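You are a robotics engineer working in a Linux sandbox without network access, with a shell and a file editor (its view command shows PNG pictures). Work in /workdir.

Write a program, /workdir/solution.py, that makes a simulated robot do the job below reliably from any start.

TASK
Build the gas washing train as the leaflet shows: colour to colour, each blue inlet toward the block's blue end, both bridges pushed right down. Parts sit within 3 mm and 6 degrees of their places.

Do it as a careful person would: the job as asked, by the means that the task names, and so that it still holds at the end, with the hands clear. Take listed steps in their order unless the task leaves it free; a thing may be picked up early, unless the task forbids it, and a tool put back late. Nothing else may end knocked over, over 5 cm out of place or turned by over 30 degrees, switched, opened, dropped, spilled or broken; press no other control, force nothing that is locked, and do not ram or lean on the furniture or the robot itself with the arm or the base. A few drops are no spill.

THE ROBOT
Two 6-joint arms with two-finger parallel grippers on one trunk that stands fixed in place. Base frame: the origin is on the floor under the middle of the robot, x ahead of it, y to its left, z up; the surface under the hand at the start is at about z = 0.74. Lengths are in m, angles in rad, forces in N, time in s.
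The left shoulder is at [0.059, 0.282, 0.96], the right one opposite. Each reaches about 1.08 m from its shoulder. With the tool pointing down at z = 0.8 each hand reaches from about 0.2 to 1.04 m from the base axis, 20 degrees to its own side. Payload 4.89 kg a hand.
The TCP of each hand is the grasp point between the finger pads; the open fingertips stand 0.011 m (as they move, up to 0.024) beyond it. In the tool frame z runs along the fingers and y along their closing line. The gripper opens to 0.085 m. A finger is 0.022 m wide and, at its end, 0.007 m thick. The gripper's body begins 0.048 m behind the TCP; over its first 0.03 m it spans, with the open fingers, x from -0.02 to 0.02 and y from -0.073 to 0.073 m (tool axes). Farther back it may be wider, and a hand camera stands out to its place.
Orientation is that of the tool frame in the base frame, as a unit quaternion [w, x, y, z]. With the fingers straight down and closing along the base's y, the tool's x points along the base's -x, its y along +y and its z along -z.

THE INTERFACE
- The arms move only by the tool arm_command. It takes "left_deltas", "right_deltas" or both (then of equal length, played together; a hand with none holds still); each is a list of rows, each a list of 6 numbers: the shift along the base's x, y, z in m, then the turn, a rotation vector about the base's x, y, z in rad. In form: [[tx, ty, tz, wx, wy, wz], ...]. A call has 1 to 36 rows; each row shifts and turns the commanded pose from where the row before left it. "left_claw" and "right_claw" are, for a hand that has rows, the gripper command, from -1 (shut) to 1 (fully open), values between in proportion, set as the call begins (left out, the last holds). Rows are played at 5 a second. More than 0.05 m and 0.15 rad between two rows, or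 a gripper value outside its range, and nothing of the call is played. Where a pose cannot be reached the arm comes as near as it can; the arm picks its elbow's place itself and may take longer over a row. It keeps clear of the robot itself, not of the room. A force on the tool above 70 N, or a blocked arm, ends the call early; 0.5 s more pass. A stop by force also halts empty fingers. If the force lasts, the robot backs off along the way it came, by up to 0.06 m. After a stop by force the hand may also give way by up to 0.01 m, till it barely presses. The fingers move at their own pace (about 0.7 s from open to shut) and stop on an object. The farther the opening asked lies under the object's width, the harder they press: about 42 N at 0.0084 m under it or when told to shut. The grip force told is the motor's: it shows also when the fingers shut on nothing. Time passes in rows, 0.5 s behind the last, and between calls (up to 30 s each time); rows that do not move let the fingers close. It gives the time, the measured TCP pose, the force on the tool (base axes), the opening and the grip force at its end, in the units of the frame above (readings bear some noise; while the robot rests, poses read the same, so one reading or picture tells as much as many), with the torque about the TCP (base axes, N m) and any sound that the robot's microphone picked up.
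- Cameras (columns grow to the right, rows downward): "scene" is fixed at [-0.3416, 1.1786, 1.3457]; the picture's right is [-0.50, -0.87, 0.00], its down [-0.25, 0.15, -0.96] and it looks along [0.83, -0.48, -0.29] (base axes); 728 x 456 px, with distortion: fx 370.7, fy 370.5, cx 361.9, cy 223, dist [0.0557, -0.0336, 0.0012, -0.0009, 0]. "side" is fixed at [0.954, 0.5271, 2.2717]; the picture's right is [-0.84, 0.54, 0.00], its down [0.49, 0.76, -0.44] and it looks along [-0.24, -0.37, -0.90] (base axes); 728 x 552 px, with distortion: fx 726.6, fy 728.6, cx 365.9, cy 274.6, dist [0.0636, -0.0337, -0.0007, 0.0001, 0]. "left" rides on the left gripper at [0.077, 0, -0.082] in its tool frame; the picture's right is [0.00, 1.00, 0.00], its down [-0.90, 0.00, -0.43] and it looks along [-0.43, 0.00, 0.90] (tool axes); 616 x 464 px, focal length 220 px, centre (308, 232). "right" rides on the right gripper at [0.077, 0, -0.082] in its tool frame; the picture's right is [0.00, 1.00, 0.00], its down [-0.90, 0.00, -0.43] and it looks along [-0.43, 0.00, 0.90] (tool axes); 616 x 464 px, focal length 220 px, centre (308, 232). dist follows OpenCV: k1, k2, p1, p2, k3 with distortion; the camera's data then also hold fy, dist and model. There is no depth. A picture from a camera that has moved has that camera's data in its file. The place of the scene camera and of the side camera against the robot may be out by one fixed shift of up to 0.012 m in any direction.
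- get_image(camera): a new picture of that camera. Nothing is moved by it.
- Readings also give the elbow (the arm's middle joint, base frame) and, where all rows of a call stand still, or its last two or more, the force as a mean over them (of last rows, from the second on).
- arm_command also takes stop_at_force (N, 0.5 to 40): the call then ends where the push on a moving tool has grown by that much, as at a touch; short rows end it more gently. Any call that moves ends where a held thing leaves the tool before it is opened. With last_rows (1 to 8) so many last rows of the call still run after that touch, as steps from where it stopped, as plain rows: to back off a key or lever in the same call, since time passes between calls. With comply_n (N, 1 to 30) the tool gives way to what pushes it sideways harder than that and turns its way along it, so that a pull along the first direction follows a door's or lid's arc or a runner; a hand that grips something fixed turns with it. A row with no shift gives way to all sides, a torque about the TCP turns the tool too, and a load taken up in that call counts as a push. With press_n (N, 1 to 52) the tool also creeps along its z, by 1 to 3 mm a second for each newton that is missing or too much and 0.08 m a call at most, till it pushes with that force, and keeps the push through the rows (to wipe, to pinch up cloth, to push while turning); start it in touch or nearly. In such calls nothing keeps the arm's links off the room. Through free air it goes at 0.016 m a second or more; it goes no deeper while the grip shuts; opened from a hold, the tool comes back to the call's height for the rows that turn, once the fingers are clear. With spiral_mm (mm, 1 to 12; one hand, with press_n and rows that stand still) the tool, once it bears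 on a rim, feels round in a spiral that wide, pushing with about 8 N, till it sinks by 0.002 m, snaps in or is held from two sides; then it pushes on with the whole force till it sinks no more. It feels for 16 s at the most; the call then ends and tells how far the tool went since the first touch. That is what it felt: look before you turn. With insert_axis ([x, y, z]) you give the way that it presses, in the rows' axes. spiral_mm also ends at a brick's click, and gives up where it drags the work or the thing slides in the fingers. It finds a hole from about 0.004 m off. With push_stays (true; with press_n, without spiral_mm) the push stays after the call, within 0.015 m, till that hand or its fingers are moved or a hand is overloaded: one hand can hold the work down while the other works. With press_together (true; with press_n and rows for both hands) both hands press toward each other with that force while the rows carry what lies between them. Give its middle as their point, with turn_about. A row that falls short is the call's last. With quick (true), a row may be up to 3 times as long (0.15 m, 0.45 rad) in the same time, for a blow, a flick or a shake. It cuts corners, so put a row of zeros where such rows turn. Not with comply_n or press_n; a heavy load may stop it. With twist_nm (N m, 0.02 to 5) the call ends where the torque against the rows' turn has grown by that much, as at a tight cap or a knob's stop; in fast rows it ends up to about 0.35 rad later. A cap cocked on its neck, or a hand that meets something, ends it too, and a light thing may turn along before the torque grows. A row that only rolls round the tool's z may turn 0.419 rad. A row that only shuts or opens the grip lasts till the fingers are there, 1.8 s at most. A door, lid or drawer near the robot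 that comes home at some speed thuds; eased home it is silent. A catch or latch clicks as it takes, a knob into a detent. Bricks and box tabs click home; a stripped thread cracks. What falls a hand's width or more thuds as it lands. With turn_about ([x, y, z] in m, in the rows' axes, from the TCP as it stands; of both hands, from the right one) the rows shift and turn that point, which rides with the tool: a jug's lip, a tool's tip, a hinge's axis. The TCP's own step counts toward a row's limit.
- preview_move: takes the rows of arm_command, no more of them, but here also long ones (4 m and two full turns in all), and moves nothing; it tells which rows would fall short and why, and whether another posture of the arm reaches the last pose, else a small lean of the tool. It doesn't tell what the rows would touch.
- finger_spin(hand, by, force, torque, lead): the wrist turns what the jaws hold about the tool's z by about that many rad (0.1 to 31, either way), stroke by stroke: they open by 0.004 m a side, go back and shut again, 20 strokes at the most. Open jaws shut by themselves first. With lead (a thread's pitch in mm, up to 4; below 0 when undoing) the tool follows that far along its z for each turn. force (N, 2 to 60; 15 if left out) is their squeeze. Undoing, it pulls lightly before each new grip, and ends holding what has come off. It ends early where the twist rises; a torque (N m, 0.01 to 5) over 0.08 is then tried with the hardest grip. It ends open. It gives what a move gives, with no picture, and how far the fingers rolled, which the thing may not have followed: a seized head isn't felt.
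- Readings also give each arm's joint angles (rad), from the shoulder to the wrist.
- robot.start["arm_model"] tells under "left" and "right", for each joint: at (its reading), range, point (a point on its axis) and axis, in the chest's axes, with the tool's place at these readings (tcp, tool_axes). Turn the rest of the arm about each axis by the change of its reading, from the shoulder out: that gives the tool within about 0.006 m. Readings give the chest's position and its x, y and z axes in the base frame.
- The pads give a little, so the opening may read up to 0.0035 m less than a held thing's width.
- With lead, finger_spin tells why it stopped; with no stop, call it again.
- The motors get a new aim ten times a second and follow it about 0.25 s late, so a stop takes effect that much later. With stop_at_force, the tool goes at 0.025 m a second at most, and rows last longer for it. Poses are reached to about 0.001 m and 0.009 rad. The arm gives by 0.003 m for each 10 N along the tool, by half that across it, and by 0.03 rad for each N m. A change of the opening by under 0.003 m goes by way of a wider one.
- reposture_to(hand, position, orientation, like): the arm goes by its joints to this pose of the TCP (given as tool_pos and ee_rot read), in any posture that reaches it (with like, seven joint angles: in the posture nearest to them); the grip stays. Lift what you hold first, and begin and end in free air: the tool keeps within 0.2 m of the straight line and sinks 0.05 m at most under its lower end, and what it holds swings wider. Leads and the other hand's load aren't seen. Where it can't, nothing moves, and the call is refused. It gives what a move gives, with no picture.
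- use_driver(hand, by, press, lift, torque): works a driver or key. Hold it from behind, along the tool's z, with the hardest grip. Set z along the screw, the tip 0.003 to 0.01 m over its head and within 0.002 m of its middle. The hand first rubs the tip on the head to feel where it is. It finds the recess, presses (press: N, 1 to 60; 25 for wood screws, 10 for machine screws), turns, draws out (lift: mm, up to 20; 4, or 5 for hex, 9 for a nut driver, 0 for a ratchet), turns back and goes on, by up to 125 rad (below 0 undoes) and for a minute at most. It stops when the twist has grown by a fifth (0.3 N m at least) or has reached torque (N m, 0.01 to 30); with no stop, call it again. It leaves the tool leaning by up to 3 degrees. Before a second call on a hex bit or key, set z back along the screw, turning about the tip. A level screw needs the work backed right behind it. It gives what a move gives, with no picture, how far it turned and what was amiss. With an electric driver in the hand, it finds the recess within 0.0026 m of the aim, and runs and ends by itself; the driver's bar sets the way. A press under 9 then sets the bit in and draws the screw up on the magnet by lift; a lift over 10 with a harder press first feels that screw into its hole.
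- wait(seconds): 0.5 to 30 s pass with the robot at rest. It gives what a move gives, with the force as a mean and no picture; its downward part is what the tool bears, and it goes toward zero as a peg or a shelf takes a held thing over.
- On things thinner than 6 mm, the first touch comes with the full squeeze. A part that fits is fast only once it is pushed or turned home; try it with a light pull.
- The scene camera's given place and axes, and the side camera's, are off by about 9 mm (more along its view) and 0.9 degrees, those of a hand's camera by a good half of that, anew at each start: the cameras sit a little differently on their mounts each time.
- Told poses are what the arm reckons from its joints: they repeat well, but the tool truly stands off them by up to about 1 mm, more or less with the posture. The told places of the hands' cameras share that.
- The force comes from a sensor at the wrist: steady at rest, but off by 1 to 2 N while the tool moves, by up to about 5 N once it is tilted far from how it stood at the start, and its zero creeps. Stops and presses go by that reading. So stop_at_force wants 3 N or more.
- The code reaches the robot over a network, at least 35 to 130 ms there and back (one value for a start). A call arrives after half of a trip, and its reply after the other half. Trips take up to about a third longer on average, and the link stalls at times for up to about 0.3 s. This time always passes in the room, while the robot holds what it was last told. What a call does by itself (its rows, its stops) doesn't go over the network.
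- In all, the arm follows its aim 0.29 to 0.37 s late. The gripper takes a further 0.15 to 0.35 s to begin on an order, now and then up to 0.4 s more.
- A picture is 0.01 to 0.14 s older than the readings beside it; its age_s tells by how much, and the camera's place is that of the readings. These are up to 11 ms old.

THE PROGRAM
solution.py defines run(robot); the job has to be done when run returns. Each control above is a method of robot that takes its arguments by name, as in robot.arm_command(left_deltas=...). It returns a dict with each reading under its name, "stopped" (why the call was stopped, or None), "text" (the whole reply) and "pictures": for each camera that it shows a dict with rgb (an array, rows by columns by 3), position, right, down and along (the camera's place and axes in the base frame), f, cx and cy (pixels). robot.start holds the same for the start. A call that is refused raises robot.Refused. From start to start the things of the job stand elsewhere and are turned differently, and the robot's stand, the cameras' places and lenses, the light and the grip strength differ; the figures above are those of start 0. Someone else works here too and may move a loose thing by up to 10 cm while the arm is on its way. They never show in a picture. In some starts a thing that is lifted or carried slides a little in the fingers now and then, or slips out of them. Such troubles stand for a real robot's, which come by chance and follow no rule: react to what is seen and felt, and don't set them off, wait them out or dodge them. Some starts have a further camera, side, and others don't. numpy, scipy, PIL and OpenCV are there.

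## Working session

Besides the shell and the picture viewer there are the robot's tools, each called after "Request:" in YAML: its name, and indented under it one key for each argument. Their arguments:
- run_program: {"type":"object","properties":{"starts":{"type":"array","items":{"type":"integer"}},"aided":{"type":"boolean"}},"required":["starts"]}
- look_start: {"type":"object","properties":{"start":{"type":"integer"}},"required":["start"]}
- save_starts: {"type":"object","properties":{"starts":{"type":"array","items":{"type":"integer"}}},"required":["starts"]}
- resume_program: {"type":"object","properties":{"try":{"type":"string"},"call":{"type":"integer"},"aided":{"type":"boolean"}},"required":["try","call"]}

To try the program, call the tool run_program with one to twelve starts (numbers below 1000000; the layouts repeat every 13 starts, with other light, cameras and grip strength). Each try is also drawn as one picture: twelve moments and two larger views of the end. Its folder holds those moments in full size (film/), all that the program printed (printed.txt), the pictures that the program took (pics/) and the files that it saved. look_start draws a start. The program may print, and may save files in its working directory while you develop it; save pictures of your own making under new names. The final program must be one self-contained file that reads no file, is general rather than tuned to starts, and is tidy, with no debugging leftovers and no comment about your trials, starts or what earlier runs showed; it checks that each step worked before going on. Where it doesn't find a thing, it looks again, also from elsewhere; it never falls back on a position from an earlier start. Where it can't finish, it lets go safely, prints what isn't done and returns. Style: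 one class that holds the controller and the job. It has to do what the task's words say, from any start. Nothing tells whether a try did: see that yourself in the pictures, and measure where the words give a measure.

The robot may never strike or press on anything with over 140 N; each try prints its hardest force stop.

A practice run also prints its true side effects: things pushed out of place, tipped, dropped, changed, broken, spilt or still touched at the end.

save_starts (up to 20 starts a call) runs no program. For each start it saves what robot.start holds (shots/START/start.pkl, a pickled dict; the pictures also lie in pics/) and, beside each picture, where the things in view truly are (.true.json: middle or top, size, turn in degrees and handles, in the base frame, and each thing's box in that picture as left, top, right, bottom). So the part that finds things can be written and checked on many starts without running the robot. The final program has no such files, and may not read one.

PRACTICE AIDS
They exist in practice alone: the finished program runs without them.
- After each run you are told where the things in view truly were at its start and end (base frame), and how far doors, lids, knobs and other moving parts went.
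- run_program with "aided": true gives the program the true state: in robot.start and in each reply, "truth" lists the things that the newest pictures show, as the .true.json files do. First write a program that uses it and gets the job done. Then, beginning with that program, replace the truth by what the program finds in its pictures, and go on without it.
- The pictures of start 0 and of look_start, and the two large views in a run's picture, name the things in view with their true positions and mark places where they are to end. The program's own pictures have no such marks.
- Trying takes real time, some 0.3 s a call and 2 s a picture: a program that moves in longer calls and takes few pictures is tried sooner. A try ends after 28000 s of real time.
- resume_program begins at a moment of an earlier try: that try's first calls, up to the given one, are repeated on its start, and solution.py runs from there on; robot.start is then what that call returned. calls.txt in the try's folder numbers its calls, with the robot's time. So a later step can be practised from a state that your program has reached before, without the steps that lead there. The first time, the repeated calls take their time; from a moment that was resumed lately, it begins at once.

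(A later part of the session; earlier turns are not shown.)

```bash
cd /workdir; sed -n 1,420p dev/main.py
```

```text
from scipy.spatial import ConvexHull
from space import *

HANDS = ("left", "right")


class Setback(Exception):
    """A step did not work out; the job looks again and goes on from what it sees."""


class GasTrain:
    def __init__(self, robot):
        self.robot, self.reading = robot, robot.start
        chest = np.array(robot.start["chest position"])
        self.arms = {hand: arm_of(robot.start["arm_model"][hand], chest) for hand in HANDS}
        self.trims = {hand: np.eye(4) for hand in HANDS}
        self.gains = {hand: [] for hand in HANDS}
        self.calibrated = set()
        self.hand = "right"
        self.table = TABLE
        self.held = None
        self.views = [self.view_of(hand, robot.start["pictures"][hand]) for hand in HANDS]
        self.room_points = [point for hand in HANDS for point in
                            (self.shoulder(hand), self.tool(hand)[:3, 3])]
        self.block, self.rack, self.leaflet = block_model(), rack_model(), leaflet_model()
        self.bottles = [bottle_model(colour) for colour in COLOURS]
        self.heads = [head_model(colour) for colour in COLOURS]
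        self.bridges = [bridge_model(), bridge_model()]
        self.loose = self.bottles + self.heads + self.bridges
        for part in self.loose:
            part.handles, part.failed, part.adjusted = handles_of(part), [], 0
        self.table_points = []
        self.patience = 3
        self.chance = np.random.default_rng(0)

    def note(self, *words):
        pass

    # Readings and pictures

    def tool(self, hand=None):
        hand = hand or self.hand
        w, x, y, z = self.reading[f"{hand}_ee_rot"]
        return frame(Rotation.from_quat([x, y, z, w]).as_matrix(), self.reading[f"{hand}_tool_pos"])

    def shoulder(self, hand=None):
        arm = self.arms[hand or self.hand]
        return arm.base * arm.mirror

    def width(self, hand=None):
        return float(np.clip(self.reading[f"{hand or self.hand}_width"], 0, OPEN))

    def view_of(self, hand, picture):
        self.gains[hand].append(white_gains(picture["rgb"]))
        view = new_view(picture, self.trims[hand], np.median(self.gains[hand][:10], axis=0))
        fingers = placed(self.tool(hand)[None], finger_spheres(self.width(hand)))[0]
        mask_out(view, fingers, 1 * MM if hand in self.calibrated else 7 * MM)
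        return view

    def picture(self):
        view = self.view_of(self.hand, self.robot.get_image(camera=self.hand)["pictures"][self.hand])
        view.tool = view.told @ invert(CAMERA_MOUNT)
        if self.held:
            self.held.part.pose = view.tool @ self.held.grip
        self.views = self.views[-15:] + [view]
        return view

    def known(self, *but):
        parts = [self.block, self.rack, self.leaflet] + self.loose
        return [part for part in parts if part.pose is not None and not any(part is other for other in but)]

    def holds(self, part):
        return self.held is not None and self.held.part is part

    # Room to move

    def free(self, poses, hand=None):
        """Which tool poses the arm can take, clear of the robot itself and above the known part of the room."""
        hand = hand or self.hand
        arm, other = self.arms[hand], HANDS[hand == "left"]
        joints = joints_for(arm, poses)
        good = np.all((joints > arm.limits[:, 0] + 0.04) & (joints < arm.limits[:, 1] - 0.04), axis=1)
        good &= (joints[:, 2] > 0.25) & (np.abs(joints[:, 4] - np.pi / 2) < 1.3)
        poses, skeleton = poses[good], arm_shape(arm, joints[good])[1]
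        links, body = link_spheres(skeleton), placed(poses, gripper_spheres(OPEN)[-10:])
        column = np.array([[np.r_[arm.base * arm.mirror - Z * drop, 0.075] for drop in (0, 0.06, 0.12, 0.18)]])
        own = np.minimum(gaps_between(np.hstack([body, links[:, 15:]]), links[:, :8]), gaps_between(body, column))
        own = np.minimum(own, gaps_between(body[:, 5:], links[:, 8:16]))
        walls = ConvexHull(np.array(self.room_points + [part.pose[:3, 3] for part in self.known()])[:, :2]).equations
        beyond = (skeleton[:, [3, 5], :2] @ walls[:, :2].T + walls[:, 2]).max(2)
        good[good] = (own > 0.015) & np.all(beyond < (0.2, 0.1), axis=1)
        return good

    def gaps(self, poses, obstacles, width, hand=None):
        """The least gap between the arm, with its gripper, and the obstacles or the table at each pose."""
        arm = self.arms[hand or self.hand]
        links = link_spheres(arm_shape(arm, joints_for(arm, poses))[1])
        return clearance(np.hstack([placed(poses, gripper_spheres(width)), links[:, 8:]]), obstacles, self.table)

    def route(self, start, goal, width, load=None, hand=None):
        """The lowest way from one tool pose to another that clears everything, or None."""
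        hand = hand or self.hand
        arm = self.arms[hand]
        obstacles = obstacles_of(self.known(load.part if load else None))

        def raised(pose, height, inward):
            toward = unit((arm.base * arm.mirror - pose[:3, 3]) * (1, 1, 0))
            return shift(Z * max(height - pose[2, 3], 0) + toward * inward) @ pose

        low = min(start[2, 3], goal[2, 3])
        for rise, inward in itertools.product((0, 0.05, 0.1, 0.15, 0.21, 0.28, 0.36), (0, 0.05, 0.12, -0.08)):
            stops = [start, raised(start, low + rise, inward), raised(goal, low + rise, inward), goal]
            joints = joints_for(arm, np.array(stops if rise else [start, goal]))
            if not np.isfinite(joints).all():
                continue
            poses = np.vstack([sweep(arm, a, b, 0.012) for a, b in zip(joints, joints[1:])])
            run = np.r_[0, np.cumsum(np.linalg.norm(step_between(poses[:-1], poses[1:]) * STEP_SCALE, axis=1))]
            if not self.free(poses, hand)[run > 0.03].all():
                continue
            gaps = self.gaps(poses, obstacles, width, hand)
            if load:
                gaps = np.minimum(gaps, clearance(placed(poses @ load.grip, load.part.skin), obstacles, self.table))
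            wanted = np.minimum(np.minimum(gaps[0] + 0.1 * run, gaps[-1] + 0.1 * (run[-1] - run)) - 2 * MM, 0.02)
            if np.all(gaps >= wanted):
                legs = [sweep(arm, a, b, 0.036) for a, b in zip(joints, joints[1:]) if np.abs(a - b).max() > 1e-6]
                return np.vstack([start[None]] + legs)
        return None

    # Moves

    def follow(self, poses, width=None, **options):
        """Plays the steps between the poses; tells whether the move ran to its end."""
        rows = step_between(poses[:-1], poses[1:]).tolist() + [[0.0] * 6]
        if width is not None:
            options[f"{self.hand}_claw"] = float(np.clip(2 * width / OPEN - 1, -1, 1))
        for first in range(0, len(rows), 36):
            self.reading = self.robot.arm_command(**{f"{self.hand}_deltas": rows[first:first + 36]}, **options)
            if self.reading["stopped"]:
                return False
        return True

    def travel(self, goal, width=None):
        poses = self.route(self.tool(), goal, max(self.width(), width or 0), self.held)
        if poses is None:
            raise Setback("no free way for the arm")
        if not self.follow(poses, width) or np.linalg.norm(step_between(self.tool(), goal) * STEP_SCALE) > 0.008:
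            raise Setback("the arm did not arrive")

    def park(self):
        arm = self.arms[self.hand]
        goal = frame(tool_down(0), arm.base * arm.mirror + (0.3, 0, 0.2))
        self.room_points.append(goal[:3, 3])
        self.travel(goal)

    def use(self, hand):
        """Makes this the working hand; the other one waits beside its shoulder."""
        if hand != self.hand:
            self.park()
            self.hand = hand
        if hand not in self.calibrated:
            self.calibrate()

    # Looking

    def viewpoint(self, target, rotation, distance):
        camera = rotation @ CAMERA_MOUNT[:3, :3]
        return frame(camera, target - camera[:, 2] * distance) @ invert(CAMERA_MOUNT)

    def circle(self, target, pitches):
        """Pictures of a place from several sides, from above everything that may stand on the table."""
        views = []
        outward = target - self.shoulder()
        yaws = np.arctan2(outward[1], outward[0]) + np.linspace(-2.2, 2.2, len(pitches))
        joints = joints_for(self.arms[self.hand], self.tool())
        poses = []
        for yaw, pitch in zip(yaws, pitches):
            options = np.array([self.viewpoint(target, tool_down(yaw, pitch + extra), 0.3) for extra in (0, 0.15, -0.15, 0.3)])
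            along = options[:, :3, :3] @ CAMERA_MOUNT[:3, 2]
            options[:, :3, 3] += along * ((self.table + SURVEY_HEIGHT - options[:, 2, 3]) / along[:, 2])[:, None]
            poses += list(options[self.free(options)][:1])
        rolls = joints_for(self.arms[self.hand], np.array(poses).reshape(-1, 4, 4))[:, 5]
        if len(poses) and abs(rolls[-1] - joints[5]) < abs(rolls[0] - joints[5]):
            poses.reverse()
        for pose in poses:
            self.travel(pose, None if self.held else OPEN)
            views.append(self.picture())
            if self.held:
                mask_out(views[-1], placed(self.held.part.pose[None], self.held.part.skin)[0], 5 * MM)
        return views

    def close_ups(self, part, count=2):
        """Pictures of a part from nearby, from different sides."""
        target, arm = apply(part.pose, part.anchor), self.arms[self.hand]
        options = itertools.product(np.radians(np.arange(0, 360, 20)), (-0.15, 0.1, 0.35), (0.19, 0.235, 0.29))
        poses = np.array([self.viewpoint(target, tool_down(yaw, pitch), distance) for yaw, pitch, distance in options])
        poses = poses[self.free(poses) & (poses[:, 2, 3] > self.table + 0.145)]
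        poses = poses[self.gaps(poses, obstacles_of(self.known()), self.width()) > 0.025]
        eyes = (poses @ CAMERA_MOUNT)[:, :3, 3]
        spots = apply(part.pose, np.vstack([sign.points for sign in part.signs if sign.weight > 0]))
        spots[:, 2] += 3 * MM
        costs = np.array([3 * hidden(eye, spots, self.known(part)).mean() + 6 * np.linalg.norm(eye - target)
                          for eye in eyes])
        sights = unit(eyes - target)
        costs += 2 * ramp(sights[:, 2] if len(poses) else 0, 0.8, 1)
        views = []
        while len(views) < count and np.isfinite(costs).any():
            index = np.argmin(costs + 0.25 * np.abs(joints_for(arm, poses) - joints_for(arm, self.tool())).max(1))
            costs[index] = np.inf
            if self.route(self.tool(), poses[index], self.width()) is not None:
                self.travel(poses[index])
                views.append(self.picture())
                costs += 3 * ramp(sights @ sights[index], 0.7, 0.95)
        return views

    def find_standing(self, part, views, near, reach, slack=None):
        """Searches the views for the block, the rack or the leaflet; tells whether it is there."""
        trials = [moved(part, guess, slack) for guess in
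                  standing_guesses(part, views, np.maximum(near - reach, (0.1, -np.inf, 0)), near + reach)]
        for trial in trials:
            trial.pose[2, 3] = self.table
            refine([trial], views, self.known(part), (7, 4, 2, 1.5))
        best = max(trials, key=lambda trial: trial.support * (trial.samples > 100), default=None)
        self.note("standing", best)
        if best is None or best.samples <= 100 or best.support < part.needs:
            return False
        part.pose = upright(np.r_[best.pose[:2, 3], self.table], yaw_of(best.pose))
        return True

    def fitted(self, part, guess, views, reaches=(4, 2.5, 1.5, 1.5)):
        """The part's pose that suits the views best near a guess, with .support 0 if it cannot lie there."""
        others = self.known(part)
        stands = part.kind == "bottle" and tilt_of(guess) < 0.06
        slack = ANY_POSE if part.kind != "bottle" else (FREE, FREE, 0.3 * MM, 0, 0, 0) if stands else (FREE,) * 5 + (0,)
        trial = moved(part, upright(guess[:3, 3], 0) if stands else guess, slack)
        refine([trial], views, others, reaches)
        sunk = clearance(placed(trial.pose[None], part.skin), [], self.table)[0] < -4 * MM
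        if sunk or trial.samples < 20 or tilt_of(trial.pose) > 2.2:
            trial.support = 0.0
        return trial

    def find_loose(self, parts, views, near, reach):
        """Searches the views round a place for these parts; those that are not there lose their pose."""
        earlier = [part.pose for part in parts]
        for part in parts:
            part.pose = None
        volume = tone_volume(views, self.known(), np.r_[near[:2] - reach, self.table + 2 * MM],
                             np.r_[near[:2] + reach, self.table + 0.175])
        for part, before in zip(parts, earlier):
            guesses = [pose for pose in [before] + self.seats(part) if pose is not None]
            if part.kind == "bottle":
                guesses += upright_guesses(part, volume, self.table, 2)
            elif part.kind == "head":
                guesses += upright_guesses(part, volume, self.table + 0.1, 1)
                guesses += upright_guesses(part, volume, self.table + (SOCKET_FLOOR + BOTTLE_TOP) * MM, 1)
            guesses += tumbled_guesses(part, volume, self.table, 12 if part.kind == "bridge" else 3)
            trials = [self.fitted(part, guess, views) for guess in guesses]
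            trials = [trial for trial in trials if trial.support > part.needs and self.apart(trial, self.known())]
            if part.kind == "bridge" and all(bridge.pose is None for bridge in self.bridges):
                trials = [trial for trial in trials if any(self.apart(trial, [other]) for other in trials)] or trials
            best = max(trials, key=lambda trial: trial.support * min(trial.samples / 150, 1) ** 0.3, default=None)
            part.pose = best and best.pose
            self.note("found", best or part)

    def apart(self, part, others):
        """Whether none of the part's coloured pieces lies inside an opaque piece of another thing."""
        spots = apply(part.pose, [body.centre for body in part.solids if body.tone == part.tone] or [part.anchor])
        thin = [body for other in others for body in other.solids if body.clear]
        return clearance(np.pad(spots, ((0, 0), (0, 1)))[None], obstacles_of(others, thin))[0] > 3 * MM

    def calibrate(self):
        """Finds how the camera really sits on the hand, from the block seen from several sides."""
        views = self.circle(self.block.pose[:3, 3] + Z * BLOCK_TOP * MM, (0.2, -0.15, 0.2, -0.15, 0.2))
        trial, trim = moved(self.block, self.block.pose, (FREE, FREE, FREE, 0, 0, FREE)), self.trims[self.hand]
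        refine([trial], views, self.known(self.block), (12, 8, 5, 3, 2, 1.5), trim)
        if abs(trial.pose[2, 3] - self.table) < 3 * MM:
            trial.pose[2, 3], trial.slack[2] = self.table, 0
        refine([trial], views, self.known(self.block), (2, 1.5, 1.5), trim)
        self.note("calibrated", trial, step_between(np.eye(4), trim), len(views))
        if trial.support < 0.75 or len(views) < 3:
            trim[:] = np.eye(4)
            raise Setback("the block is not where it was seen")
        self.block.pose, self.table = trial.pose, trial.pose[2, 3]
        self.calibrated.add(self.hand)

    def find_block(self):
        """Looks for the block with both hands, if need be turning them and moving them to other places."""
        rough = (FREE, FREE, 0.01, 0.02, 0.02, FREE)
        for yaw in (None, 0.0, -1.2, 1.2, -2.4, 2.4):
            for hand in HANDS[::-1]:
                self.hand = hand
                pose = frame(tool_down(yaw or 0), np.r_[self.tool()[:2, 3], self.table + SURVEY_HEIGHT + 0.06])
                if yaw is not None and self.route(self.tool(), pose, OPEN) is not None:
                    self.travel(pose)
                view = self.picture()
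                if self.find_standing(self.block, [view], view.told[:3, 3], 0.75, rough):
                    return
        raise Setback("the block is not to be seen")

    def survey(self):
        """Finds everything afresh, from above the block and the rack and, if parts are missing, from elsewhere."""
        self.views = []
        if self.hand in self.calibrated:
            self.circle(self.block.pose[:3, 3], (0.1, 0, 0.1, 0))
        if not self.views or not self.find_standing(self.block, self.views, self.block.pose[:3, 3], 0.3):
            self.calibrated.clear()
            self.find_block()
            self.views = []
            hand = min(HANDS, key=lambda hand: np.linalg.norm(self.shoulder(hand) - self.block.pose[:3, 3]))
            self.hand = HANDS[hand == "left"]
            self.use(hand)
        middle = self.block.pose[:3, 3]
        if self.find_standing(self.rack, self.views, middle, 0.6):
            self.circle(self.rack.pose[:3, 3] + Z * 0.03, (0, 0, 0, 0))
            self.find_standing(self.rack, self.views, self.rack.pose[:3, 3], 0.15)
            middle = (middle + self.rack.pose[:3, 3]) / 2
        self.find_standing(self.leaflet, self.views, middle, 0.8)
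        sought = [part for part in self.loose if not self.holds(part)]
        last_seen = [part.pose for part in sought]
        self.find_loose(sought, self.views, middle, 0.55)
        places = [pose[:3, 3] for part, pose in zip(sought, last_seen) if part.pose is None and pose is not None]
        for place in places + list(middle + ring(4) * 0.2):
            missing = [part for part in self.loose if part.pose is None]
            if missing:
                views = self.circle(np.r_[place[:2], self.table], (0.1, 0, 0.1, 0))
                self.find_loose(missing, views or self.views, place, 0.35)
        self.table_points += [part.pose[:3, 3] for part in self.known()]

    def align(self, views):
        """Measures the block anew in these views, and moves what stands in it along."""
        block = self.block
        trial = moved(block, block.pose, (0.5 * MM, 0.5 * MM, 0.1 * MM, 0, 0, 0.004))
        refine([trial], views, self.known(block), (3, 2, 1.5))
        self.note("   block", trial)
        if trial.samples > 50 and trial.support < 0.4:
            raise Setback("the block has moved")
        change = trial.pose @ invert(block.pose)
        for part in [block] + [part for part in self.loose if self.entered(part) and not self.holds(part)]:
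            part.pose = change @ part.pose

    def confirm(self, views, near, *but):
        """Makes sure that the things round a place are still where they were."""
        for part in self.known(self.leaflet, *but):
            if np.linalg.norm(part.pose[:3, 3] - near) < 0.2 and not self.entered(part):
                trial = moved(part, part.pose, (2 * MM,) * 3 + (0.02,) * 3)
                refine([trial], views, self.known(part), (3, 2, 1.5))
                if trial.samples > (14 if part.kind == "bottle" else 50) and trial.support < 0.25:
                    self.note("moved", trial)
                    raise Setback(f"the {part.name} has moved")

    def measure(self, part, views):
        """Finds a part at or near the place where it should be."""
        before = part.pose
        best = self.fitted(part, before, views, (7, 4, 2.5, 1.5, 1.5))
        self.note("measure", best)
        if best.support > part.needs + 0.1:
            part.pose = best.pose
        else:
            self.find_loose([part], views, apply(before, part.anchor), 0.14)
        if part.pose is None:
            part.pose = before
            raise Setback(f"the {part.name} is not where it was")

    def inspect(self, part):
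        """Measures a part from close by, and checks its neighbours."""
        views = self.close_ups(part, 1 if part.kind == "bottle" and tilt_of(part.pose) < 0.05 else 2)
        if self.entered(part):
            self.align(views)
        self.measure(part, views)
        self.confirm(views, part.pose[:3, 3], part)

    # Where the parts belong

    def seats(self, part):
        """The poses in which a part is in its place; a bridge has one for each pair of heads."""
        if part.kind != "bridge":
            height = SOCKET_FLOOR + BOTTLE_TOP * (part.kind == "head")
            return [self.block.pose @ shift(np.array([(COLOURS.index(part.colour) - 1) * PITCH, 0, height]) * MM)]
        seats = []
        for first, second in zip(self.heads, self.heads[1:]):
            if self.entered(first) and self.entered(second):
                outlet, inlet = (apply(head.pose, np.array([x, 0, NIPPLE_TOP]) * MM)
                                 for head, x in ((first, NIPPLE_X), (second, -NIPPLE_X)))
                seats.append(upright((outlet + inlet) / 2 - Z * (NIPPLE_TOP - BRIDGE_SEAT) * MM,
                                     np.arctan2(*(inlet - outlet)[1::-1])))
        return seats

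    def seat(self, part):
        """The place that a part is in or, failing that, the first one that is vacant."""
        seats = self.seats(part)
        if part.kind == "bridge":
            other = self.bridges[part is self.bridges[0]]
            seats = [seat for seat in seats if not near_pose(other.pose, seat)]
        return min(seats, key=lambda seat: not near_pose(part.pose, seat), default=None)

    def entered(self, part):
        return hasattr(part, "entries") and near_pose(part.pose, self.seat(part))

    def errors(self, part):
        """How far a part is off its place: sideways, in height, in tilt and in its turn."""
        offset = invert(self.seat(part)) @ part.pose
        period = {"bottle": 1e-6, "head": 2 * np.pi, "bridge": np.pi}[part.kind]
        return np.array([np.hypot(*offset[:2, 3]), abs(offset[2, 3]), tilt_of(offset),
                         abs((yaw_of(offset) + period / 2) % period - period / 2)])

    def in_place(self, part):
        limits = np.array([2 * MM, 1.6 * MM, 0.045, 0.045]) * (1.4 if part.adjusted else 1)
        return self.entered(part) and np.all(self.errors(part) < limits)

    # Planning

    def exits(self, part):
        """Ways, as lists of shifts, by which a part comes free of what it rests on or stands in."""
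        obstacles, axis = obstacles_of(self.known(part)), part.pose[:3, 2]
        resting = piece_gaps(placed(part.pose[None], part.skin), obstacles)[:, 0]
        standing = tilt_of(part.pose) < 0.3
        held = standing and resting.min() < -2.5 * MM
        ways = [[axis * 0.15]] if held else [[Z * 0.15], [unit(axis + Z) * 0.15]]
        ways += [[Z * 0.006, Z * 0.006 + out * far, Z * 0.15 + out * far] for far in (0.025, 0.06)
                 for out in ([axis] * (not standing) + list(ring(8))) * (not held)]
        found = []
```

```bash
cd /workdir; sed -n 420,810p dev/main.py
```

```text
        found = []
        for way in ways:
            shifts = np.vstack([np.linspace(a, b, int(np.linalg.norm(b - a) / 0.005) + 2)[1:]
                                for a, b in zip([0 * Z] + way, way)])
            gaps = piece_gaps(placed(np.array([shift(step) @ part.pose for step in shifts]), part.skin), obstacles)
            allowed = np.where(held & (resting < -2.5 * MM), -1, np.minimum(resting - 1.5 * MM, 1.5 * MM))
            clear = np.flatnonzero((gaps.min(0) > 0.012) & (shifts[:, 2] > 0.03))
            end = clear[0] + 1 if len(clear) else len(shifts)
            scraping = np.max(allowed[:, None] - gaps[:, :end], initial=0)
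            found.append(Record(shifts=shifts[:end], cost=0.3 * len(way) + scraping / (2 * MM)))
        return sorted(found, key=lambda way: way.cost)[:4]

    def stroke_costs(self, hand, poses, width, opening, shifts, obstacles):
        """What it costs to reach these gripping poses with open fingers and to move from them with shut ones."""
        costs = np.where(lean_of(poses) < MOST_LEAN, lean_of(poses) ** 2, np.inf)
        gaps = np.ones(len(poses))
        stations = [(poses @ shift(-Z * back), opening) for back in (0, BACK_OFF, 0.02, 0.045)]
        stations += [(shift(step) @ poses, width) for step in [0 * Z] + list(shifts[::-max(len(shifts) // 4, 1)])]
        for station, gape in stations:
            live = np.flatnonzero(np.isfinite(costs) & (gaps > 1 * MM))
            costs[live[~self.free(station[live], hand)]] = np.inf
            live = live[np.isfinite(costs[live])]
            gaps[live] = np.minimum(gaps[live], self.gaps(station[live], obstacles, gape, hand))
        return costs + tightness(gaps)

    def picks(self, part, hand, handles, exits):
        """The grips by which a hand can take a part where it is, the best first."""
        obstacles, picks = obstacles_of(self.known(part)), []
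        for grip in handles:
            poses, best = part.pose @ grip.poses, {}
            for way, (spare, extra) in itertools.product(exits, ((0.016, 0), (0.008, 0.4))):
                open_ = np.array([index for index in range(len(poses))
                                  if index not in best or best[index].cost > grip.costs[index] + way.cost + extra + 1.2], int)
                costs = self.stroke_costs(hand, poses[open_], grip.width, grip.width + spare, way.shifts, obstacles)
                for index, cost in zip(open_, costs + grip.costs[open_] + way.cost + extra):
                    if cost < (best[index].cost if index in best else np.inf):
                        best[index] = Record(part=part, hand=hand, cost=cost, width=grip.width, exit=way.shifts,
                                             opening=grip.width + spare, grip=invert(grip.poses[index]),
                                             basis=grip.frames[index], fits=grip.fits)
            picks += best.values()
        for pick in picks:
            pick.cost += sum(1.5 for tried in part.failed if np.abs(tried - pick.grip)[:3, :3].max() < 0.35)
        return sorted(picks, key=lambda pick: pick.cost)

    def pairings(self, picks, goals, goal_costs, entry):
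        """Yields (pick, goal) for which the part can also be put down, the cheapest first."""
        if not picks or not len(goals):
            return
        part, hand = picks[0].part, picks[0].hand
        skip = [bottle.solids[1] for bottle in self.bottles if part.kind == "head" and bottle.colour == part.colour]
        obstacles = obstacles_of(self.known(part), skip)
        poses = (goals[None] @ invert(np.array([pick.grip for pick in picks]))[:, None]).reshape(-1, 4, 4)
        base = (np.array([pick.cost for pick in picks])[:, None] + goal_costs).ravel()
        widths = np.repeat([pick.width for pick in picks], len(goals))
        order = np.argsort(base + lean_of(poses) ** 2)
        order = order[lean_of(poses[order]) < MOST_LEAN]
        shifts = np.linspace(0, entry, 5)[1:, None] * Z
        for first in range(0, min(len(order), 6000), 500):
            batch = order[first:first + 500]
            costs = base[batch]
            for width in np.unique(widths[batch]):
                same = widths[batch] == width
                costs[same] += self.stroke_costs(hand, poses[batch[same]], width, width + 0.01, shifts, obstacles)
            for index in np.argsort(costs)[:min(np.isfinite(costs).sum(), 25)]:
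                pick, goal = divmod(batch[index], len(goals))
                yield Record(**{**vars(picks[pick]), "cost": costs[index], "goal": goals[goal], "entry": entry, "turn": None})

    def connected(self, plan):
        """Whether the arm has a free way from lifting the part to above its goal."""
        start = shift(plan.exit[-1]) @ plan.part.pose @ invert(plan.grip)
        goal = shift(Z * plan.entry) @ plan.goal @ invert(plan.grip)
        return self.route(start, goal, plan.width, plan, plan.hand) is not None

    def plan_fitting(self, part, picks):
        """A plan that takes the part to its place; a head may go in turned, to be set right afterwards."""
        yaws = np.arange(0, 2 * np.pi, np.pi if part.kind == "bridge" else np.pi / 12)
        goals = np.array([self.seat(part) @ upright((0, 0, 0), yaw) for yaw in yaws])
        costs = (part.kind == "head") * (yaws > 0) * (0.8 - 0.1 * np.cos(yaws))
        plans = self.pairings([pick for pick in picks if pick.fits][:80], goals, costs, part.entries[0])
        plan = next((plan for plan in itertools.islice(plans, 40) if self.connected(plan)), None)
        if plan:
            plan.turn = yaw_of(invert(self.seat(part)) @ plan.goal)
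        return plan

    def resting_places(self, part):
        """Poses on the table, among the things known to stand on it, in which a part can be left."""
        corners = np.array(self.table_points)[:, :2]
        sides = ConvexHull(corners).equations
        spots = np.array(list(itertools.product(*(np.arange(low, high, 0.035) for low, high in
                                                  zip(corners.min(0), corners.max(0))))))
        spots = spots[(spots @ sides[:, :2].T + sides[:, 2]).max(1) < -0.04]
        rotation = np.eye(3)
        if part.kind == "head":
            axis = part.pose[:3, 2]
            level = unit(axis * (1, 1, 0)) + Z * (0.0 if part.colour == "red" else 0.14)
            rotation = Rotation.align_vectors([unit(level)], [axis])[0].as_matrix() @ part.pose[:3, :3]
        rest = frame(rotation, -rotation @ part.anchor * (1, 1, 0) - Z * (part.skin[:, :3] @ rotation[2]).min())
        poses = np.array([upright((x, y, self.table), yaw) @ rest for x, y in spots for yaw in np.arange(12) * np.pi / 6])
        poses = poses.reshape(-1, 4, 4)
        gaps = clearance(placed(poses, part.skin[::4]), obstacles_of(self.known(part)), far=0.07)
        return poses[gaps > 0.025], 2 * ramp(gaps[gaps > 0.025], 0.07, 0.025)

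    def plan_setting_down(self, part, picks, onward):
        """A plan that moves a part to a free spot; with onward, one from where it can be fitted."""
        poses, costs = self.resting_places(part)
        costs = costs + self.chance.uniform(0, 0.5, len(costs))
        chosen = np.argsort(costs)[:150]
        start, plans, seen = part.pose, [], []
        for plan in itertools.islice(self.pairings(picks[:40], poses[chosen], costs[chosen], 0.04), 120):
            if any(np.array_equal(plan.goal, goal) for goal in seen) or not (self.held or self.connected(plan)):
                continue
            seen.append(plan.goal)
            if not onward:
                return plan
            part.pose = plan.goal
            after = self.plan_fitting(part, self.picks(part, self.hand, part.handles[:1], self.exits(part)[:1]))
            part.pose = start
            if after:
                plan.cost += after.cost
                plans.append(plan)
            if len(plans) > 4 or len(seen) > 30:
                break
        return min(plans, key=lambda plan: plan.cost, default=None)

    def plan(self, part):
        """The next transfer that brings a part nearer to its place; it has a .turn if it ends there."""
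        hands, exits = (self.hand, HANDS[self.hand == "left"]), self.exits(part)
        for hand in hands:
            picks = self.picks(part, hand, part.handles, exits)
            direct = self.plan_fitting(part, picks)
            if direct and direct.cost < 4.5:
                return direct
            detour = self.plan_setting_down(part, picks, True)
            if direct and (not detour or direct.cost < detour.cost):
                return direct
            if detour:
                return detour
        blockers = [other for other in self.loose if other.pose is not None and not self.entered(other)
                    and np.linalg.norm(other.pose[:3, 3] - part.pose[:3, 3]) < 0.15]
        blockers.sort(key=lambda other: np.linalg.norm(other.pose[:3, 3] - part.pose[:3, 3]))
        for other, hand in itertools.product(blockers, hands):
            plan = self.plan_setting_down(other, self.picks(other, hand, other.handles, self.exits(other)), False)
            if plan:
                return plan
        raise Setback(f"the {part.name} cannot be gripped")

    # Handling

    def slide(self, step, stride, force):
        """Shifts the tool in rows of this length; tells whether it got there without meeting that force."""
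        return self.follow(straight(np.eye(4), shift(step), stride), stop_at_force=force)

    def set_fingers(self, width):
        self.follow(self.tool()[None], width)

    def grip_holds(self):
        """Whether the fingers hold the part by the piece that was planned."""
        return -3.5 * MM < self.width() - self.held.width < 2.5 * MM

    def grasp(self, plan):
        part = plan.part
        self.travel(part.pose @ invert(plan.grip) @ shift(-Z * BACK_OFF), plan.opening)
        view = self.picture()
        trial = moved(part, part.pose, (0.5 * MM, 0.5 * MM, 0.3 * MM, 0.002, 0.002, 0.002))
        refine([trial], [view], self.known(part), (3, 2, 1.5))
        self.note("hover", trial, step_between(part.pose, trial.pose) * 1000)
        if trial.support < 0.3 and trial.samples > 10:
            raise Setback(f"the {part.name} has moved")
        self.confirm([view], part.pose[:3, 3], part)
        part.pose = trial.pose
        grip = part.pose @ invert(plan.grip)
        above = grip @ shift(-Z * (BACK_OFF - 0.01))
        part.failed.append(plan.grip)
        if not self.follow(np.vstack([straight(view.tool, above, 0.005), straight(above, grip, 0.005)[1:]]),
                           stop_at_force=6):
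            raise Setback(f"the fingers met something at the {part.name}")
        self.held, plan.lifted = plan, False
        self.set_fingers(0)
        if not self.grip_holds():
            raise Setback(f"the fingers missed the {part.name}")

    def lift(self):
        plan, start = self.held, self.tool()
        if not self.follow(np.array([shift(step) for step in [0 * Z] + list(plan.exit)]), stop_at_force=12):
            self.slide((start - self.tool())[:3, 3], 2 * MM, 5)
            raise Setback(f"the {plan.part.name} did not come free")
        plan.exit, plan.lifted = [0 * Z], True
        self.gauge()

    def gauge(self):
        """Measures in one picture how the part sits in the fingers."""
        plan, view = self.held, self.picture()
        part, others = plan.part, self.known(plan.part)
        firm = moved(part, part.pose, (0.3 * MM, 0.3 * MM, 0.2 * MM, 0.004, 0.004, 0.02))
        firm.basis = plan.basis
        firm.solids = [Record(**{**vars(body), "tone": "any"}) if body.tone == "white" else body for body in part.solids]
        trials = []
        refine([firm], [view], others, (3, 2, 1.5))
        for pivot, slide in itertools.product((0, -0.15, 0.15), (0, -4 * MM, 4 * MM)):
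            guess = part.pose @ plan.basis @ twist(np.r_[0, 0, slide, 0, pivot, 0]) @ invert(plan.basis)
            trials.append(moved(firm, guess, (3 * MM, 0.3 * MM, 3 * MM, 0.02, 0.1, 0.1)))
            refine(trials[-1:], [view], others, (8, 5, 3, 2, 1.5))
            if max(firm.support, trials[-1].support) > 0.75:
                break
        slipped = max(trials, key=lambda trial: trial.support)
        best = slipped if slipped.support > firm.support + 0.08 else firm
        self.note("gauge", best, "%.2f %.2f" % (firm.support, slipped.support), step_between(part.pose, slipped.pose) * 1000)
        if best.support < 0.35 or not self.grip_holds():
            raise Setback(f"the {part.name} has slipped")
        part.pose, plan.grip = best.pose, invert(view.tool) @ best.pose
        return view

    def hosts(self, part):
        """The parts that a part goes into or onto."""
        if part.kind == "bridge":
            return sorted(self.heads, key=lambda head: np.linalg.norm(head.pose[:2, 3] - part.pose[:2, 3]))[:2]
        return [bottle for bottle in self.bottles if part.kind == "head" and bottle.colour == part.colour]

    def goal_of(self, plan):
        """The part's place as it is known now, with the turn that the plan gives the part."""
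        seat = min(self.seats(plan.part), key=lambda seat: np.linalg.norm(seat[:3, 3] - plan.goal[:3, 3]))
        return seat @ upright((0, 0, 0), plan.turn)

    def line_up(self, plan, height, aside=0 * Z):
        """Brings the held part to stand straight above its place; returns how high it is."""
        part = plan.part
        for _ in range(4):
            view = self.gauge()
            self.align([view])
            for host in self.hosts(part):
                trial = moved(host, host.pose, (0.2 * MM, 0.2 * MM, 0, 0, 0, 0.005))
                refine([trial], [view], self.known(host), (2, 1.5))
                self.note("   host", trial, step_between(host.pose, trial.pose) * 1000)
                host.pose = trial.pose
            error = step_between(part.pose, shift(Z * height + aside) @ self.goal_of(plan))
            self.note("   error", error * 1000)
            error[np.abs(error) < (0.25 * MM, 0.25 * MM, 1 * MM, 0.01, 0.01, 9 if part.kind == "bottle" else 0.012)] = 0
            part.pose = frame(turn(error[3:]) @ part.pose[:3, :3], part.pose[:3, 3] + error[:3])
            if error.any() and not self.follow(straight(view.tool, part.pose @ invert(plan.grip), 0.004), stop_at_force=6):
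                raise Setback(f"the {part.name} met something above its place")
            if np.linalg.norm(error[:3]) < 1.5 * MM and np.linalg.norm(error[3:]) < 0.03:
                break
        return part.pose[2, 3] - self.goal_of(plan)[2, 3]

    def press_home(self, plan, height):
        """Lowers the held part and, once it has entered, pushes it down; tells whether it got to the bottom."""
        part, bottom = plan.part, self.tool()[2, 3] - height
        self.slide(-Z * (height + 3 * MM), 1.2 * MM, 5)
        self.note("   left", (self.tool()[2, 3] - bottom) * 1000)
        for force in (15, 25):
            left = self.tool()[2, 3] - bottom
            if (1.5 * MM < left or part.kind == "bridge") and left < part.overlap - 2 * MM:
                self.slide(-Z * (left + 10 * MM), 1 * MM, force)
                self.note("   left", force, (self.tool()[2, 3] - bottom) * 1000)
        part.pose = self.tool() @ plan.grip
        return self.tool()[2, 3] - bottom < 5 * MM

    def release(self):
        """Opens the fingers a little and draws them back."""
        if self.held:
            self.set_fingers(max(self.held.width, self.width()) + 0.01)
            self.held = None
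        self.slide(-self.tool()[:3, 2] * BACK_OFF, 0.005, 8)

    def fit(self, plan):
        """Carries the held part to its place and puts it in."""
        part = plan.part
        self.travel(shift(Z * plan.entry) @ plan.goal @ invert(plan.grip))
        for height, lower in zip(part.entries, part.entries[1:]):
            if not self.slide(Z * (lower - self.line_up(plan, height)), 0.004, 5):
                raise Setback(f"the {part.name} met something above its place")
        for aside in [0 * Z] * 2 + list(ring(4)[[0, 2, 1, 3]] @ self.block.pose[:3, :3].T * 1.2 * MM):
            height = self.line_up(plan, part.entries[-1], aside)
            top = self.tool()[2, 3]
            if self.press_home(plan, height):
                return
            self.slide(Z * (top - self.tool()[2, 3]), 0.004, 25)
        raise Setback(f"the {part.name} does not go in")

    def set_down(self, plan):
        """Carries the held part to a free spot and lowers it until it rests on the table."""
        self.travel(shift(Z * plan.entry) @ plan.goal @ invert(plan.grip))
        self.confirm([self.picture()], plan.goal[:3, 3], plan.part)
        if self.slide(-Z * (plan.entry - 0.012), 3 * MM, 4):
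            self.slide(-Z * 0.04, 1.2 * MM, 3)
        plan.part.pose = self.tool() @ plan.grip

    def deliver(self):
        """Puts the held part in its place if it is due and the grip allows it, and else on a free spot."""
        pick, part = self.held, self.held.part
        plan = (pick.due and self.plan_fitting(part, [pick]) or pick.onward and self.plan_setting_down(part, [pick], True)
                or self.plan_setting_down(part, [pick], False))
        if not plan:
            raise Setback(f"there is no room to put the {part.name} down")
        self.note("DELIVER", plan.turn, plan.goal[:3, 3] * 1000, "lean", lean_of(plan.goal @ invert(plan.grip)))
        self.held, plan.tries = plan, pick.tries + 1
        if plan.turn is None:
            self.set_down(plan)
        else:
            self.fit(plan)
        part.failed, part.adjusted = [], 0
        self.release()
        self.inspect(part)

    def adjust(self, part):
        """Grips a part that is in its place from above, and turns and pushes it right."""
        arm, obstacles = self.arms[self.hand], obstacles_of(self.known(part))
        lift, seat = shift(Z * 1.5 * MM * (part.kind != "bridge")), self.seat(part)
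        own_turn = yaw_of(invert(seat) @ part.pose)
        own_turn = {"bottle": own_turn, "head": 0, "bridge": np.pi * round(own_turn / np.pi)}[part.kind]
        goal, plans = seat @ upright((0, 0, 0), own_turn), []
        for pick in self.picks(part, self.hand, part.handles[:1], [Record(shifts=[lift[:3, 3]], cost=0)])[:40]:
            joints = joints_for(arm, lift @ np.array([part.pose, goal]) @ invert(pick.grip))
            if pick.grip[2, 2] < -0.99 and np.isfinite(joints).all():
                poses = sweep(arm, *joints, 0.02)
                if self.free(poses).all() and self.gaps(poses, obstacles, pick.width + 0.01).min() > 1 * MM:
                    plans.append(Record(**vars(pick), goal=goal, turn=own_turn, total=pick.cost + 0.02 * len(poses)))
        part.adjusted += 1
        if not plans:
            raise Setback(f"the {part.name} cannot be set right")
        plan = min(plans, key=lambda plan: plan.total)
        self.note("ADJUST", part)
        self.grasp(plan)
        self.slide(lift[:3, 3], 1 * MM, 25)
        self.follow(sweep(arm, *joints_for(arm, lift @ np.array([part.pose, goal]) @ invert(plan.grip)), 0.025))
        self.press_home(plan, self.line_up(plan, lift[2, 3]))
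        self.release()
        self.inspect(part)

    def fetch(self, part):
        """Picks up the part, or else a thing that is in its way."""
        if part.pose is None:
            raise Setback(f"the {part.name} is not to be seen")
        if part.kind != "bottle" or tilt_of(part.pose) > 0.05:
            self.inspect(part)
        plan = self.plan(part)
        self.note("PLAN", plan.part, plan.hand, plan.turn, plan.cost, "lean", lean_of(plan.part.pose @ invert(plan.grip)),
                  lean_of(plan.goal @ invert(plan.grip)))
        if plan.hand != self.hand or plan.part is not part:
            self.use(plan.hand)
            self.inspect(plan.part)
        plan.due, plan.onward, plan.tries = plan.turn is not None, plan.part is part, 0
        self.grasp(plan)
        self.lift()

    def retreat(self):
        """Gets clear after a step has failed; a part that has been lifted stays in the fingers if it can."""
        plan = self.held
        if plan and plan.lifted and self.width() > 3 * MM:
            self.slide(Z * np.clip(self.table + 0.26 - self.tool()[2, 3], 1 * MM, 0.15), 0.005, 25)
            plan.due &= self.grip_holds() and plan.tries < 3
        elif plan or self.tool()[2, 3] < self.table + 0.2:
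            self.release()

    def review(self):
        """Measures the whole train once more."""
        views = self.close_ups(self.heads[1], 3)
        self.align(views)
        for part in self.loose:
            self.measure(part, views)
            self.note("RESULT", part.name, self.entered(part) and self.errors(part) * 1000)

    def unfinished(self):
        return [part for part in self.loose if self.holds(part) or not self.in_place(part)]

    def build(self):
        """Works through the leaflet's steps, each time from what is seen; returns when all is in place."""
        lost, setbacks = True, 0
        for _ in range(80):
            try:
                if lost:
                    self.retreat()
                    self.survey()
                    lost = False
                elif self.held:
                    self.deliver()
                elif not self.unfinished():
                    self.review()
                    if not self.unfinished():
                        break
                elif self.entered(part := self.unfinished()[0]) and part.adjusted < 3:
                    self.adjust(part)
                else:
                    self.fetch(part)
            except Setback as setback:
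                print(f"Looking again: {setback}.")
                self.note("SETBACK", setback)
                lost, setbacks = True, setbacks + 1
                if setbacks > self.patience:
                    break
        self.park()
```

```bash
cd /workdir; cat dev/devrun.py dev/mock.py dev/t4.py dev/truth.py; sed -n 1,82p dev/du.py; ls runs
```

```text
# development wrapper: logging around the real class
import sys,pickle,time,traceback
import numpy as np
from main import *
np.set_printoptions(precision=1,suppress=True,linewidth=200)
def fmt(w):
    if isinstance(w,Record) and hasattr(w,'solids'):
        if w.pose is None: return f'<{w.name} none>'
        R=w.pose[:3,:3]
        return '<%s %s yaw %.1f tilt %.1f sup %.2f/%d>'%(w.name,np.round(w.pose[:3,3]*1000,1),np.degrees(yaw_of(w.pose)),np.degrees(np.arccos(np.clip(R[2,2],-1,1))),w.support,w.samples)
    if isinstance(w,(float,np.floating)): return '%.4g'%w
    return str(w)
class Dev(GasTrain):
    def __init__(s,robot):
        s.log=[]; s.t0=time.time(); s.calls=0; s.out=sys.stdout if type(robot).__name__=='Mock' else open('notes.txt','w')
        super().__init__(robot)
    def note(s,*w): print('[%d p%d t%.0f]'%(s.calls,len(s.log)-1,s.reading['time_s']),*map(fmt,w),flush=True,file=s.out)
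    def view_of(s,hand,picture):
        v=super().view_of(hand,picture); v.index=len(s.log)
        s.log.append(dict(hand=hand,picture=picture,reading={k:v for k,v in s.reading.items() if k not in('pictures','arm_model')},calibrated=hand in s.calibrated,
            held=s.held and dict(vars(s.held),part=[p is s.held.part for p in s.everything()].index(True)),
            poses=[None if p.pose is None else p.pose.copy() for p in s.everything()]))
        return v
    def everything(s): return [s.block,s.rack,s.leaflet]+s.loose if hasattr(s,'loose') else []
    def picture(s):
        s.calls+=1; return super().picture()
    def follow(s,poses,width=None,**o):
        s.calls+=(len(poses)+35)//36
        ok=super().follow(poses,width,**o); r=s.reading; h=s.hand
        extra=[l[:90] for l in r['text'].split('\n') if not l.startswith(('left','right','chest','time','stopped'))]
        if not ok or extra or width==0: s.note('  move',len(poses),o.get('stop_at_force'),r[h+'_tool_pos'],'F',r[h+'_ft_force'],'w',r[h+'_width'],(r['stopped'] or '').replace('(right hand): the force on the tool changed by as much as was asked','F').split('; the commanded')[0],extra or '')
        return ok
    def save(s):
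        pickle.dump(dict(log=s.log,trims=s.trims,table=s.table,start={k:v for k,v in s.robot.start.items() if k!='truth'},poses=[p.pose for p in s.everything()]),open('log.pkl','wb'))
        print('real time %.0f s, cpu %.0f s'%(time.time()-s.t0,time.process_time()))
def develop(robot,job=None):
    j=Dev(robot)
    try: (job or Dev.build)(j)
    except Exception as e:
        j.note(traceback.format_exc()); print('EXC',repr(e))
    j.save()
import sys,pickle; sys.path.insert(0,'/workdir/dev')
from devrun import *
class Mock:
    def __init__(s,start):
        s.start=pickle.load(open(f'/workdir/shots/{start}/start.pkl','rb')); s.r=dict(s.start)
    def arm_command(s,**k):
        for h in HANDS:
            if h+'_deltas' in k:
                w,x,y,z=s.r[h+'_ee_rot']; R=Rotation.from_quat([x,y,z,w]); p=np.array(s.r[h+'_tool_pos'])
                for row in k[h+'_deltas']:
                    assert np.linalg.norm(row[:3])<.05 and np.linalg.norm(row[3:])<.15,row
                    p=p+row[:3]; R=Rotation.from_rotvec(row[3:])*R
                x,y,z,w=R.as_quat(); s.r=dict(s.r); s.r[h+'_ee_rot']=[w,x,y,z]; s.r[h+'_tool_pos']=list(p)
                s.r['time_s']+=len(k[h+'_deltas'])*.2+.5
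                if h+'_claw' in k: s.r[h+'_width']=(k[h+'_claw']+1)/2*OPEN
        s.r['stopped']=None; s.r['text']='time'; return s.r
    def get_image(s,camera): return {'pictures':s.start['pictures']}
def replay(run,upto=None):
    """controller with the logged views of a run"""
    D=pickle.load(open(f'/workdir/runs/{run}/log.pkl','rb'))
    m=Mock.__new__(Mock); m.start=D['start']; m.r=dict(D['start']); j=Dev(m); j.D=D
    for h in HANDS: j.trims[h][:]=D['trims'][h]
    j.table=D['table']; j.all=list(j.views)
    for e in D['log'][2:upto]:
        j.reading=m.r=e['reading']; j.hand=e['hand']; j.calibrated.add(e['hand']); j.all.append(j.view_of(e['hand'],e['picture']))
    j.views=j.all[-16:]
    for p,q in zip(j.everything(),D['poses'] if upto is None or upto>=len(D['log']) else D['log'][upto]['poses']): p.pose=q
    return j
CENTRE={'bottle':52.5,'bridge':23,'red head':3.5,'yellow head':-16.5,'green head':-16.5}
def against(part,pose,T):
    """distance (mm) from the nearest true thing of that name, tilt difference"""
    c=apply(pose,[0,0,CENTRE.get(part.name,CENTRE.get(part.kind))*MM])
    C=[t for t in T if t['name'].split()[-1]==part.kind and (part.colour or 'glass') in t['name'] and 'wash' not in t['name']]
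    t=min(C,key=lambda t:np.linalg.norm(c-t['centre']))
    return 1000*np.linalg.norm(c-t['centre']),np.degrees(np.arccos(np.clip(pose[2,2],-1,1)))-t['tilt']
import sys; sys.path.insert(0,'dev')
from mock import *
from truth import truth
import os
for s in map(int,sys.argv[1:]):
    j=replay(f'007_start{s}'); T=truth(s); V=j.all[2:]; j.note=lambda *a:None
    f=f'v/poses{s}.pkl'
    if not os.path.exists(f):
        j.find_loose(j.loose,V,(j.block.pose[:3,3]+j.rack.pose[:3,3])/2,.55); pickle.dump([p.pose for p in j.loose],open(f,'wb'))
        print('L',s,['-' if p.pose is None else '%.0f,%.0f'%against(p,p.pose,T) for p in j.loose])
    for p,q in zip(j.loose,pickle.load(open(f,'rb'))): p.pose=q
    j.table_points=[p.pose[:3,3] for p in j.known()]; j.room_points.append(j.shoulder('left')+(.3,0,0))
    out=[]
    for p in j.loose:
        for k in range(4):
            if p.pose is None or j.seat(p) is None: break
            t=time.time()
            try: pl=j.plan(p); fin=pl.turn is not None
            except Setback as e: out.append('!!'+str(e)); p.pose=j.seat(p); break
            G=invert(pl.grip)
            out.append('%s%s %s c%.1f l%.0f/%.0f o%.0f%s%s'%(pl.part.name[0]+pl.part.kind[:2],'' if fin else '~',pl.hand[0],pl.cost,np.degrees(lean_of(pl.part.pose@G)),np.degrees(lean_of(pl.goal@G)),(pl.opening-pl.width)*1000,
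               ' turn' if fin and p.kind=='head' and abs(yaw_of(invert(j.seat(p))@pl.goal))>.01 else '',' %.0fs'%(time.time()-t) if time.time()-t>3 else ''))
            pl.part.pose=j.seat(p) if fin else pl.goal
            if fin: break
        else: p.pose=j.seat(p)
    print('L',s,' | '.join(out),flush=True)
import json,glob
def truth(s):
    T={}
    for f in sorted(glob.glob(f'/workdir/shots/{s}/pics/*.true.json')):
        for t in json.load(open(f))['things']:
            T[(t['name'],tuple(t['centre']))]=t
    return list(T.values())
if __name__=='__main__':
    for s in range(13):
        print('L',s,'; '.join('%s %s y%d t%d'%(''.join(w[0] for w in t['name'].split()),[int(round(1000*c)) for c in t['centre']],t['yaw'],t['tilt']) for t in sorted(truth(s),key=lambda t:t['name'].split()[-1]) if any(k in t['name'] for k in('bottle','bridge','rack','leaf'))).replace(', ',','))
# dev utilities
import pickle,cv2,numpy as np,sys
from core import *
from xl import R_of
np.set_printoptions(precision=4,suppress=True,linewidth=170)
def mkview(h,st,p,trim,gains=None):
    if gains is None: gains=white_gains(p['rgb'])
    image=p['rgb'].astype('f4')*gains
    C=np.c_[p['right'],p['down'],p['along']]; C=Rotation.from_matrix(C).as_matrix()
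    dark=(cv2.blur(p['rgb'].max(2),(3,3))<50).astype('u1'); dark[:260]=0
    dark=cv2.morphologyEx(dark,cv2.MORPH_OPEN,np.ones((7,7),'u1'))
    op=1-cv2.dilate(dark,np.ones((25,25),'u1')); op[:4]=op[-4:]=0; op[:,:4]=op[:,-4:]=0
    return Record(hand=h,told=frame(C,p['position']),trim=trim,image=image,maps=tone_maps(image),open=op.astype('f4'),focal=p['f'],centre=np.array([p['cx']-.5,p['cy']-.5]),
      tool=frame(R_of(st[h+'_ee_rot']),st[h+'_tool_pos']),width=st[h+'_width'])
def loadviews(run,trims):
    L=pickle.load(open(f'/workdir/runs/{run}/log.pkl','rb'))
    g={}
    for h,st,r in L: g.setdefault(h,[]).append(white_gains(r['pictures'][h]['rgb']))
    return [mkview(h,st,r['pictures'][h],trims[h],np.median(g[h],0)) for h,st,r in L]
def mkpart(solids,marks,pose,slack=None):
    return Record(solids=solids,marks=marks,pose=pose,basis=np.eye(4),slack=np.array(slack if slack is not None else [FREE]*6,float))
def overlay(view,parts,size=400,half=None,centre=None,others=()):
    G=[g for p in parts for g in outlines(p,view,[o for o in list(parts)+list(others) if o is not p])]
    if centre is None:
        px=np.vstack([g[2] for g in G]) if G else pixels_of(view,parts[0].pose[None,:3,3])
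        c=(px.min(0)+px.max(0))/2; half=half or max(px.max(0)-px.min(0))/2+12
    else: c=pixels_of(view,np.array(centre))
    k=size/2/half
    M=np.array([[k,0,size/2-k*c[0]],[0,k,size/2-k*c[1]]])
    im=cv2.warpAffine(np.clip(view.image[...,::-1],0,255).astype('u1'),M,(size,size),flags=cv2.INTER_CUBIC)
    for tone,P,px,n in G:
        for q in px: cv2.circle(im,tuple(np.int32(((q-c)*k+size/2)*16)),14,(255,0,255) if tone!='red' else (0,255,0),-1,cv2.LINE_AA,4)
    return im
def sheet(path,ims,cols):
    ims=list(ims)
    while len(ims)%cols: ims.append(ims[0]*0)
    cv2.imwrite(path,np.vstack([np.hstack(ims[j:j+cols]) for j in range(0,len(ims),cols)]))
def residuals(part,views,others=()):
    out={}
    for v in views:
        for k,(tone,P,px,n) in enumerate(outlines(part,v,list(others))):
            m,s=find_edges(v,tone,px,n,2)
            out.setdefault(tone,[]).extend(m[s>.3])
    return {t:(round(float(np.median(m)),2),round(float(np.median(np.abs(m))),2),len(m)) for t,m in out.items() if len(m)}
def shape_fit(build,params,pose,views,others=(),fixed=(),iters=6,slack=None):
    """alternate: joint GN over pose and shape parameters (mm)."""
    params=dict(params); names=[k for k in params if k not in fixed]
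    for it in range(iters):
        part=build(params); part.pose=pose
        if slack is not None: part.slack=np.array(slack,float)
        reach=3 if it<2 else 1.5
        refine([part],views,others,reaches=(reach,)); pose=part.pose
        rows=[];ms=[];ws=[]
        var=[]
        for k in names:
            q=dict(params); q[k]+=0.02; p2=build(q); p2.pose=pose; var.append(p2)
        for j in range(6):
            p2=build(params); e=np.zeros(6); e[j]=2e-5 if j<3 else 4e-4; p2.pose=pose@twist(e); var.append(p2)
        from scipy.spatial import cKDTree
        for v in views:
            G=outlines(part,v,list(others))
            if not G: continue
            px=np.vstack([g[2] for g in G]); n=np.vstack([g[3] for g in G])
            E=[find_edges(v,g[0],g[2],g[3],reach) for g in G]
            J=[]
            for p2 in var:
                G2=outlines(p2,v,list(others)); px2=np.vstack([g[2] for g in G2]); n2=np.vstack([g[3] for g in G2])
                d,i=cKDTree(np.c_[px2,n2]).query(np.c_[px,n])
                J.append(np.where(d<0.3,np.sum((px2[i]-px)*n,1),0)/0.02)
            rows.append(np.array(J).T); ms.append(np.concatenate([e[0] for e in E])); ws.append(ramp(np.concatenate([e[1] for e in E]),.12,.45))
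        J=np.vstack(rows); m=np.concatenate(ms); w=np.concatenate(ws); s=np.zeros(J.shape[1])
        reg=np.ones(len(s))*.5
        if slack is not None: reg[-6:]=[.5 if a>1e-4 else 1e9 for a in slack]
        for sc in (1.5,1,.6,.5):
            r=w/(1+((m-J@s)/sc)**2)**2
            H=J.T@(J*r[:,None])+np.diag(reg); s=np.linalg.solve(H,J.T@(r*m))
        for k,d in zip(names,s): params[k]+=d
        pose=pose@twist(s[-6:]*np.r_[[1e-3]*3,[.02]*3])
    sd=np.sqrt(np.diag(np.linalg.inv(H)))*.5
    print({k:'%.2f±%.2f'%(params[k],d) for k,d in zip(names,sd)},'pos',pose[:3,3],'sup %.2f'%part.support)
    part=build(params); part.pose=pose
    return params,part
003_start4
004_start5
005_start17
006_start4
007_start0
007_start1
007_start10
007_start11
007_start2
007_start3
007_start4
007_start5
007_start6
007_start7
007_start8
007_start9
008_start7
009_start10
009_start7
010_start10
```

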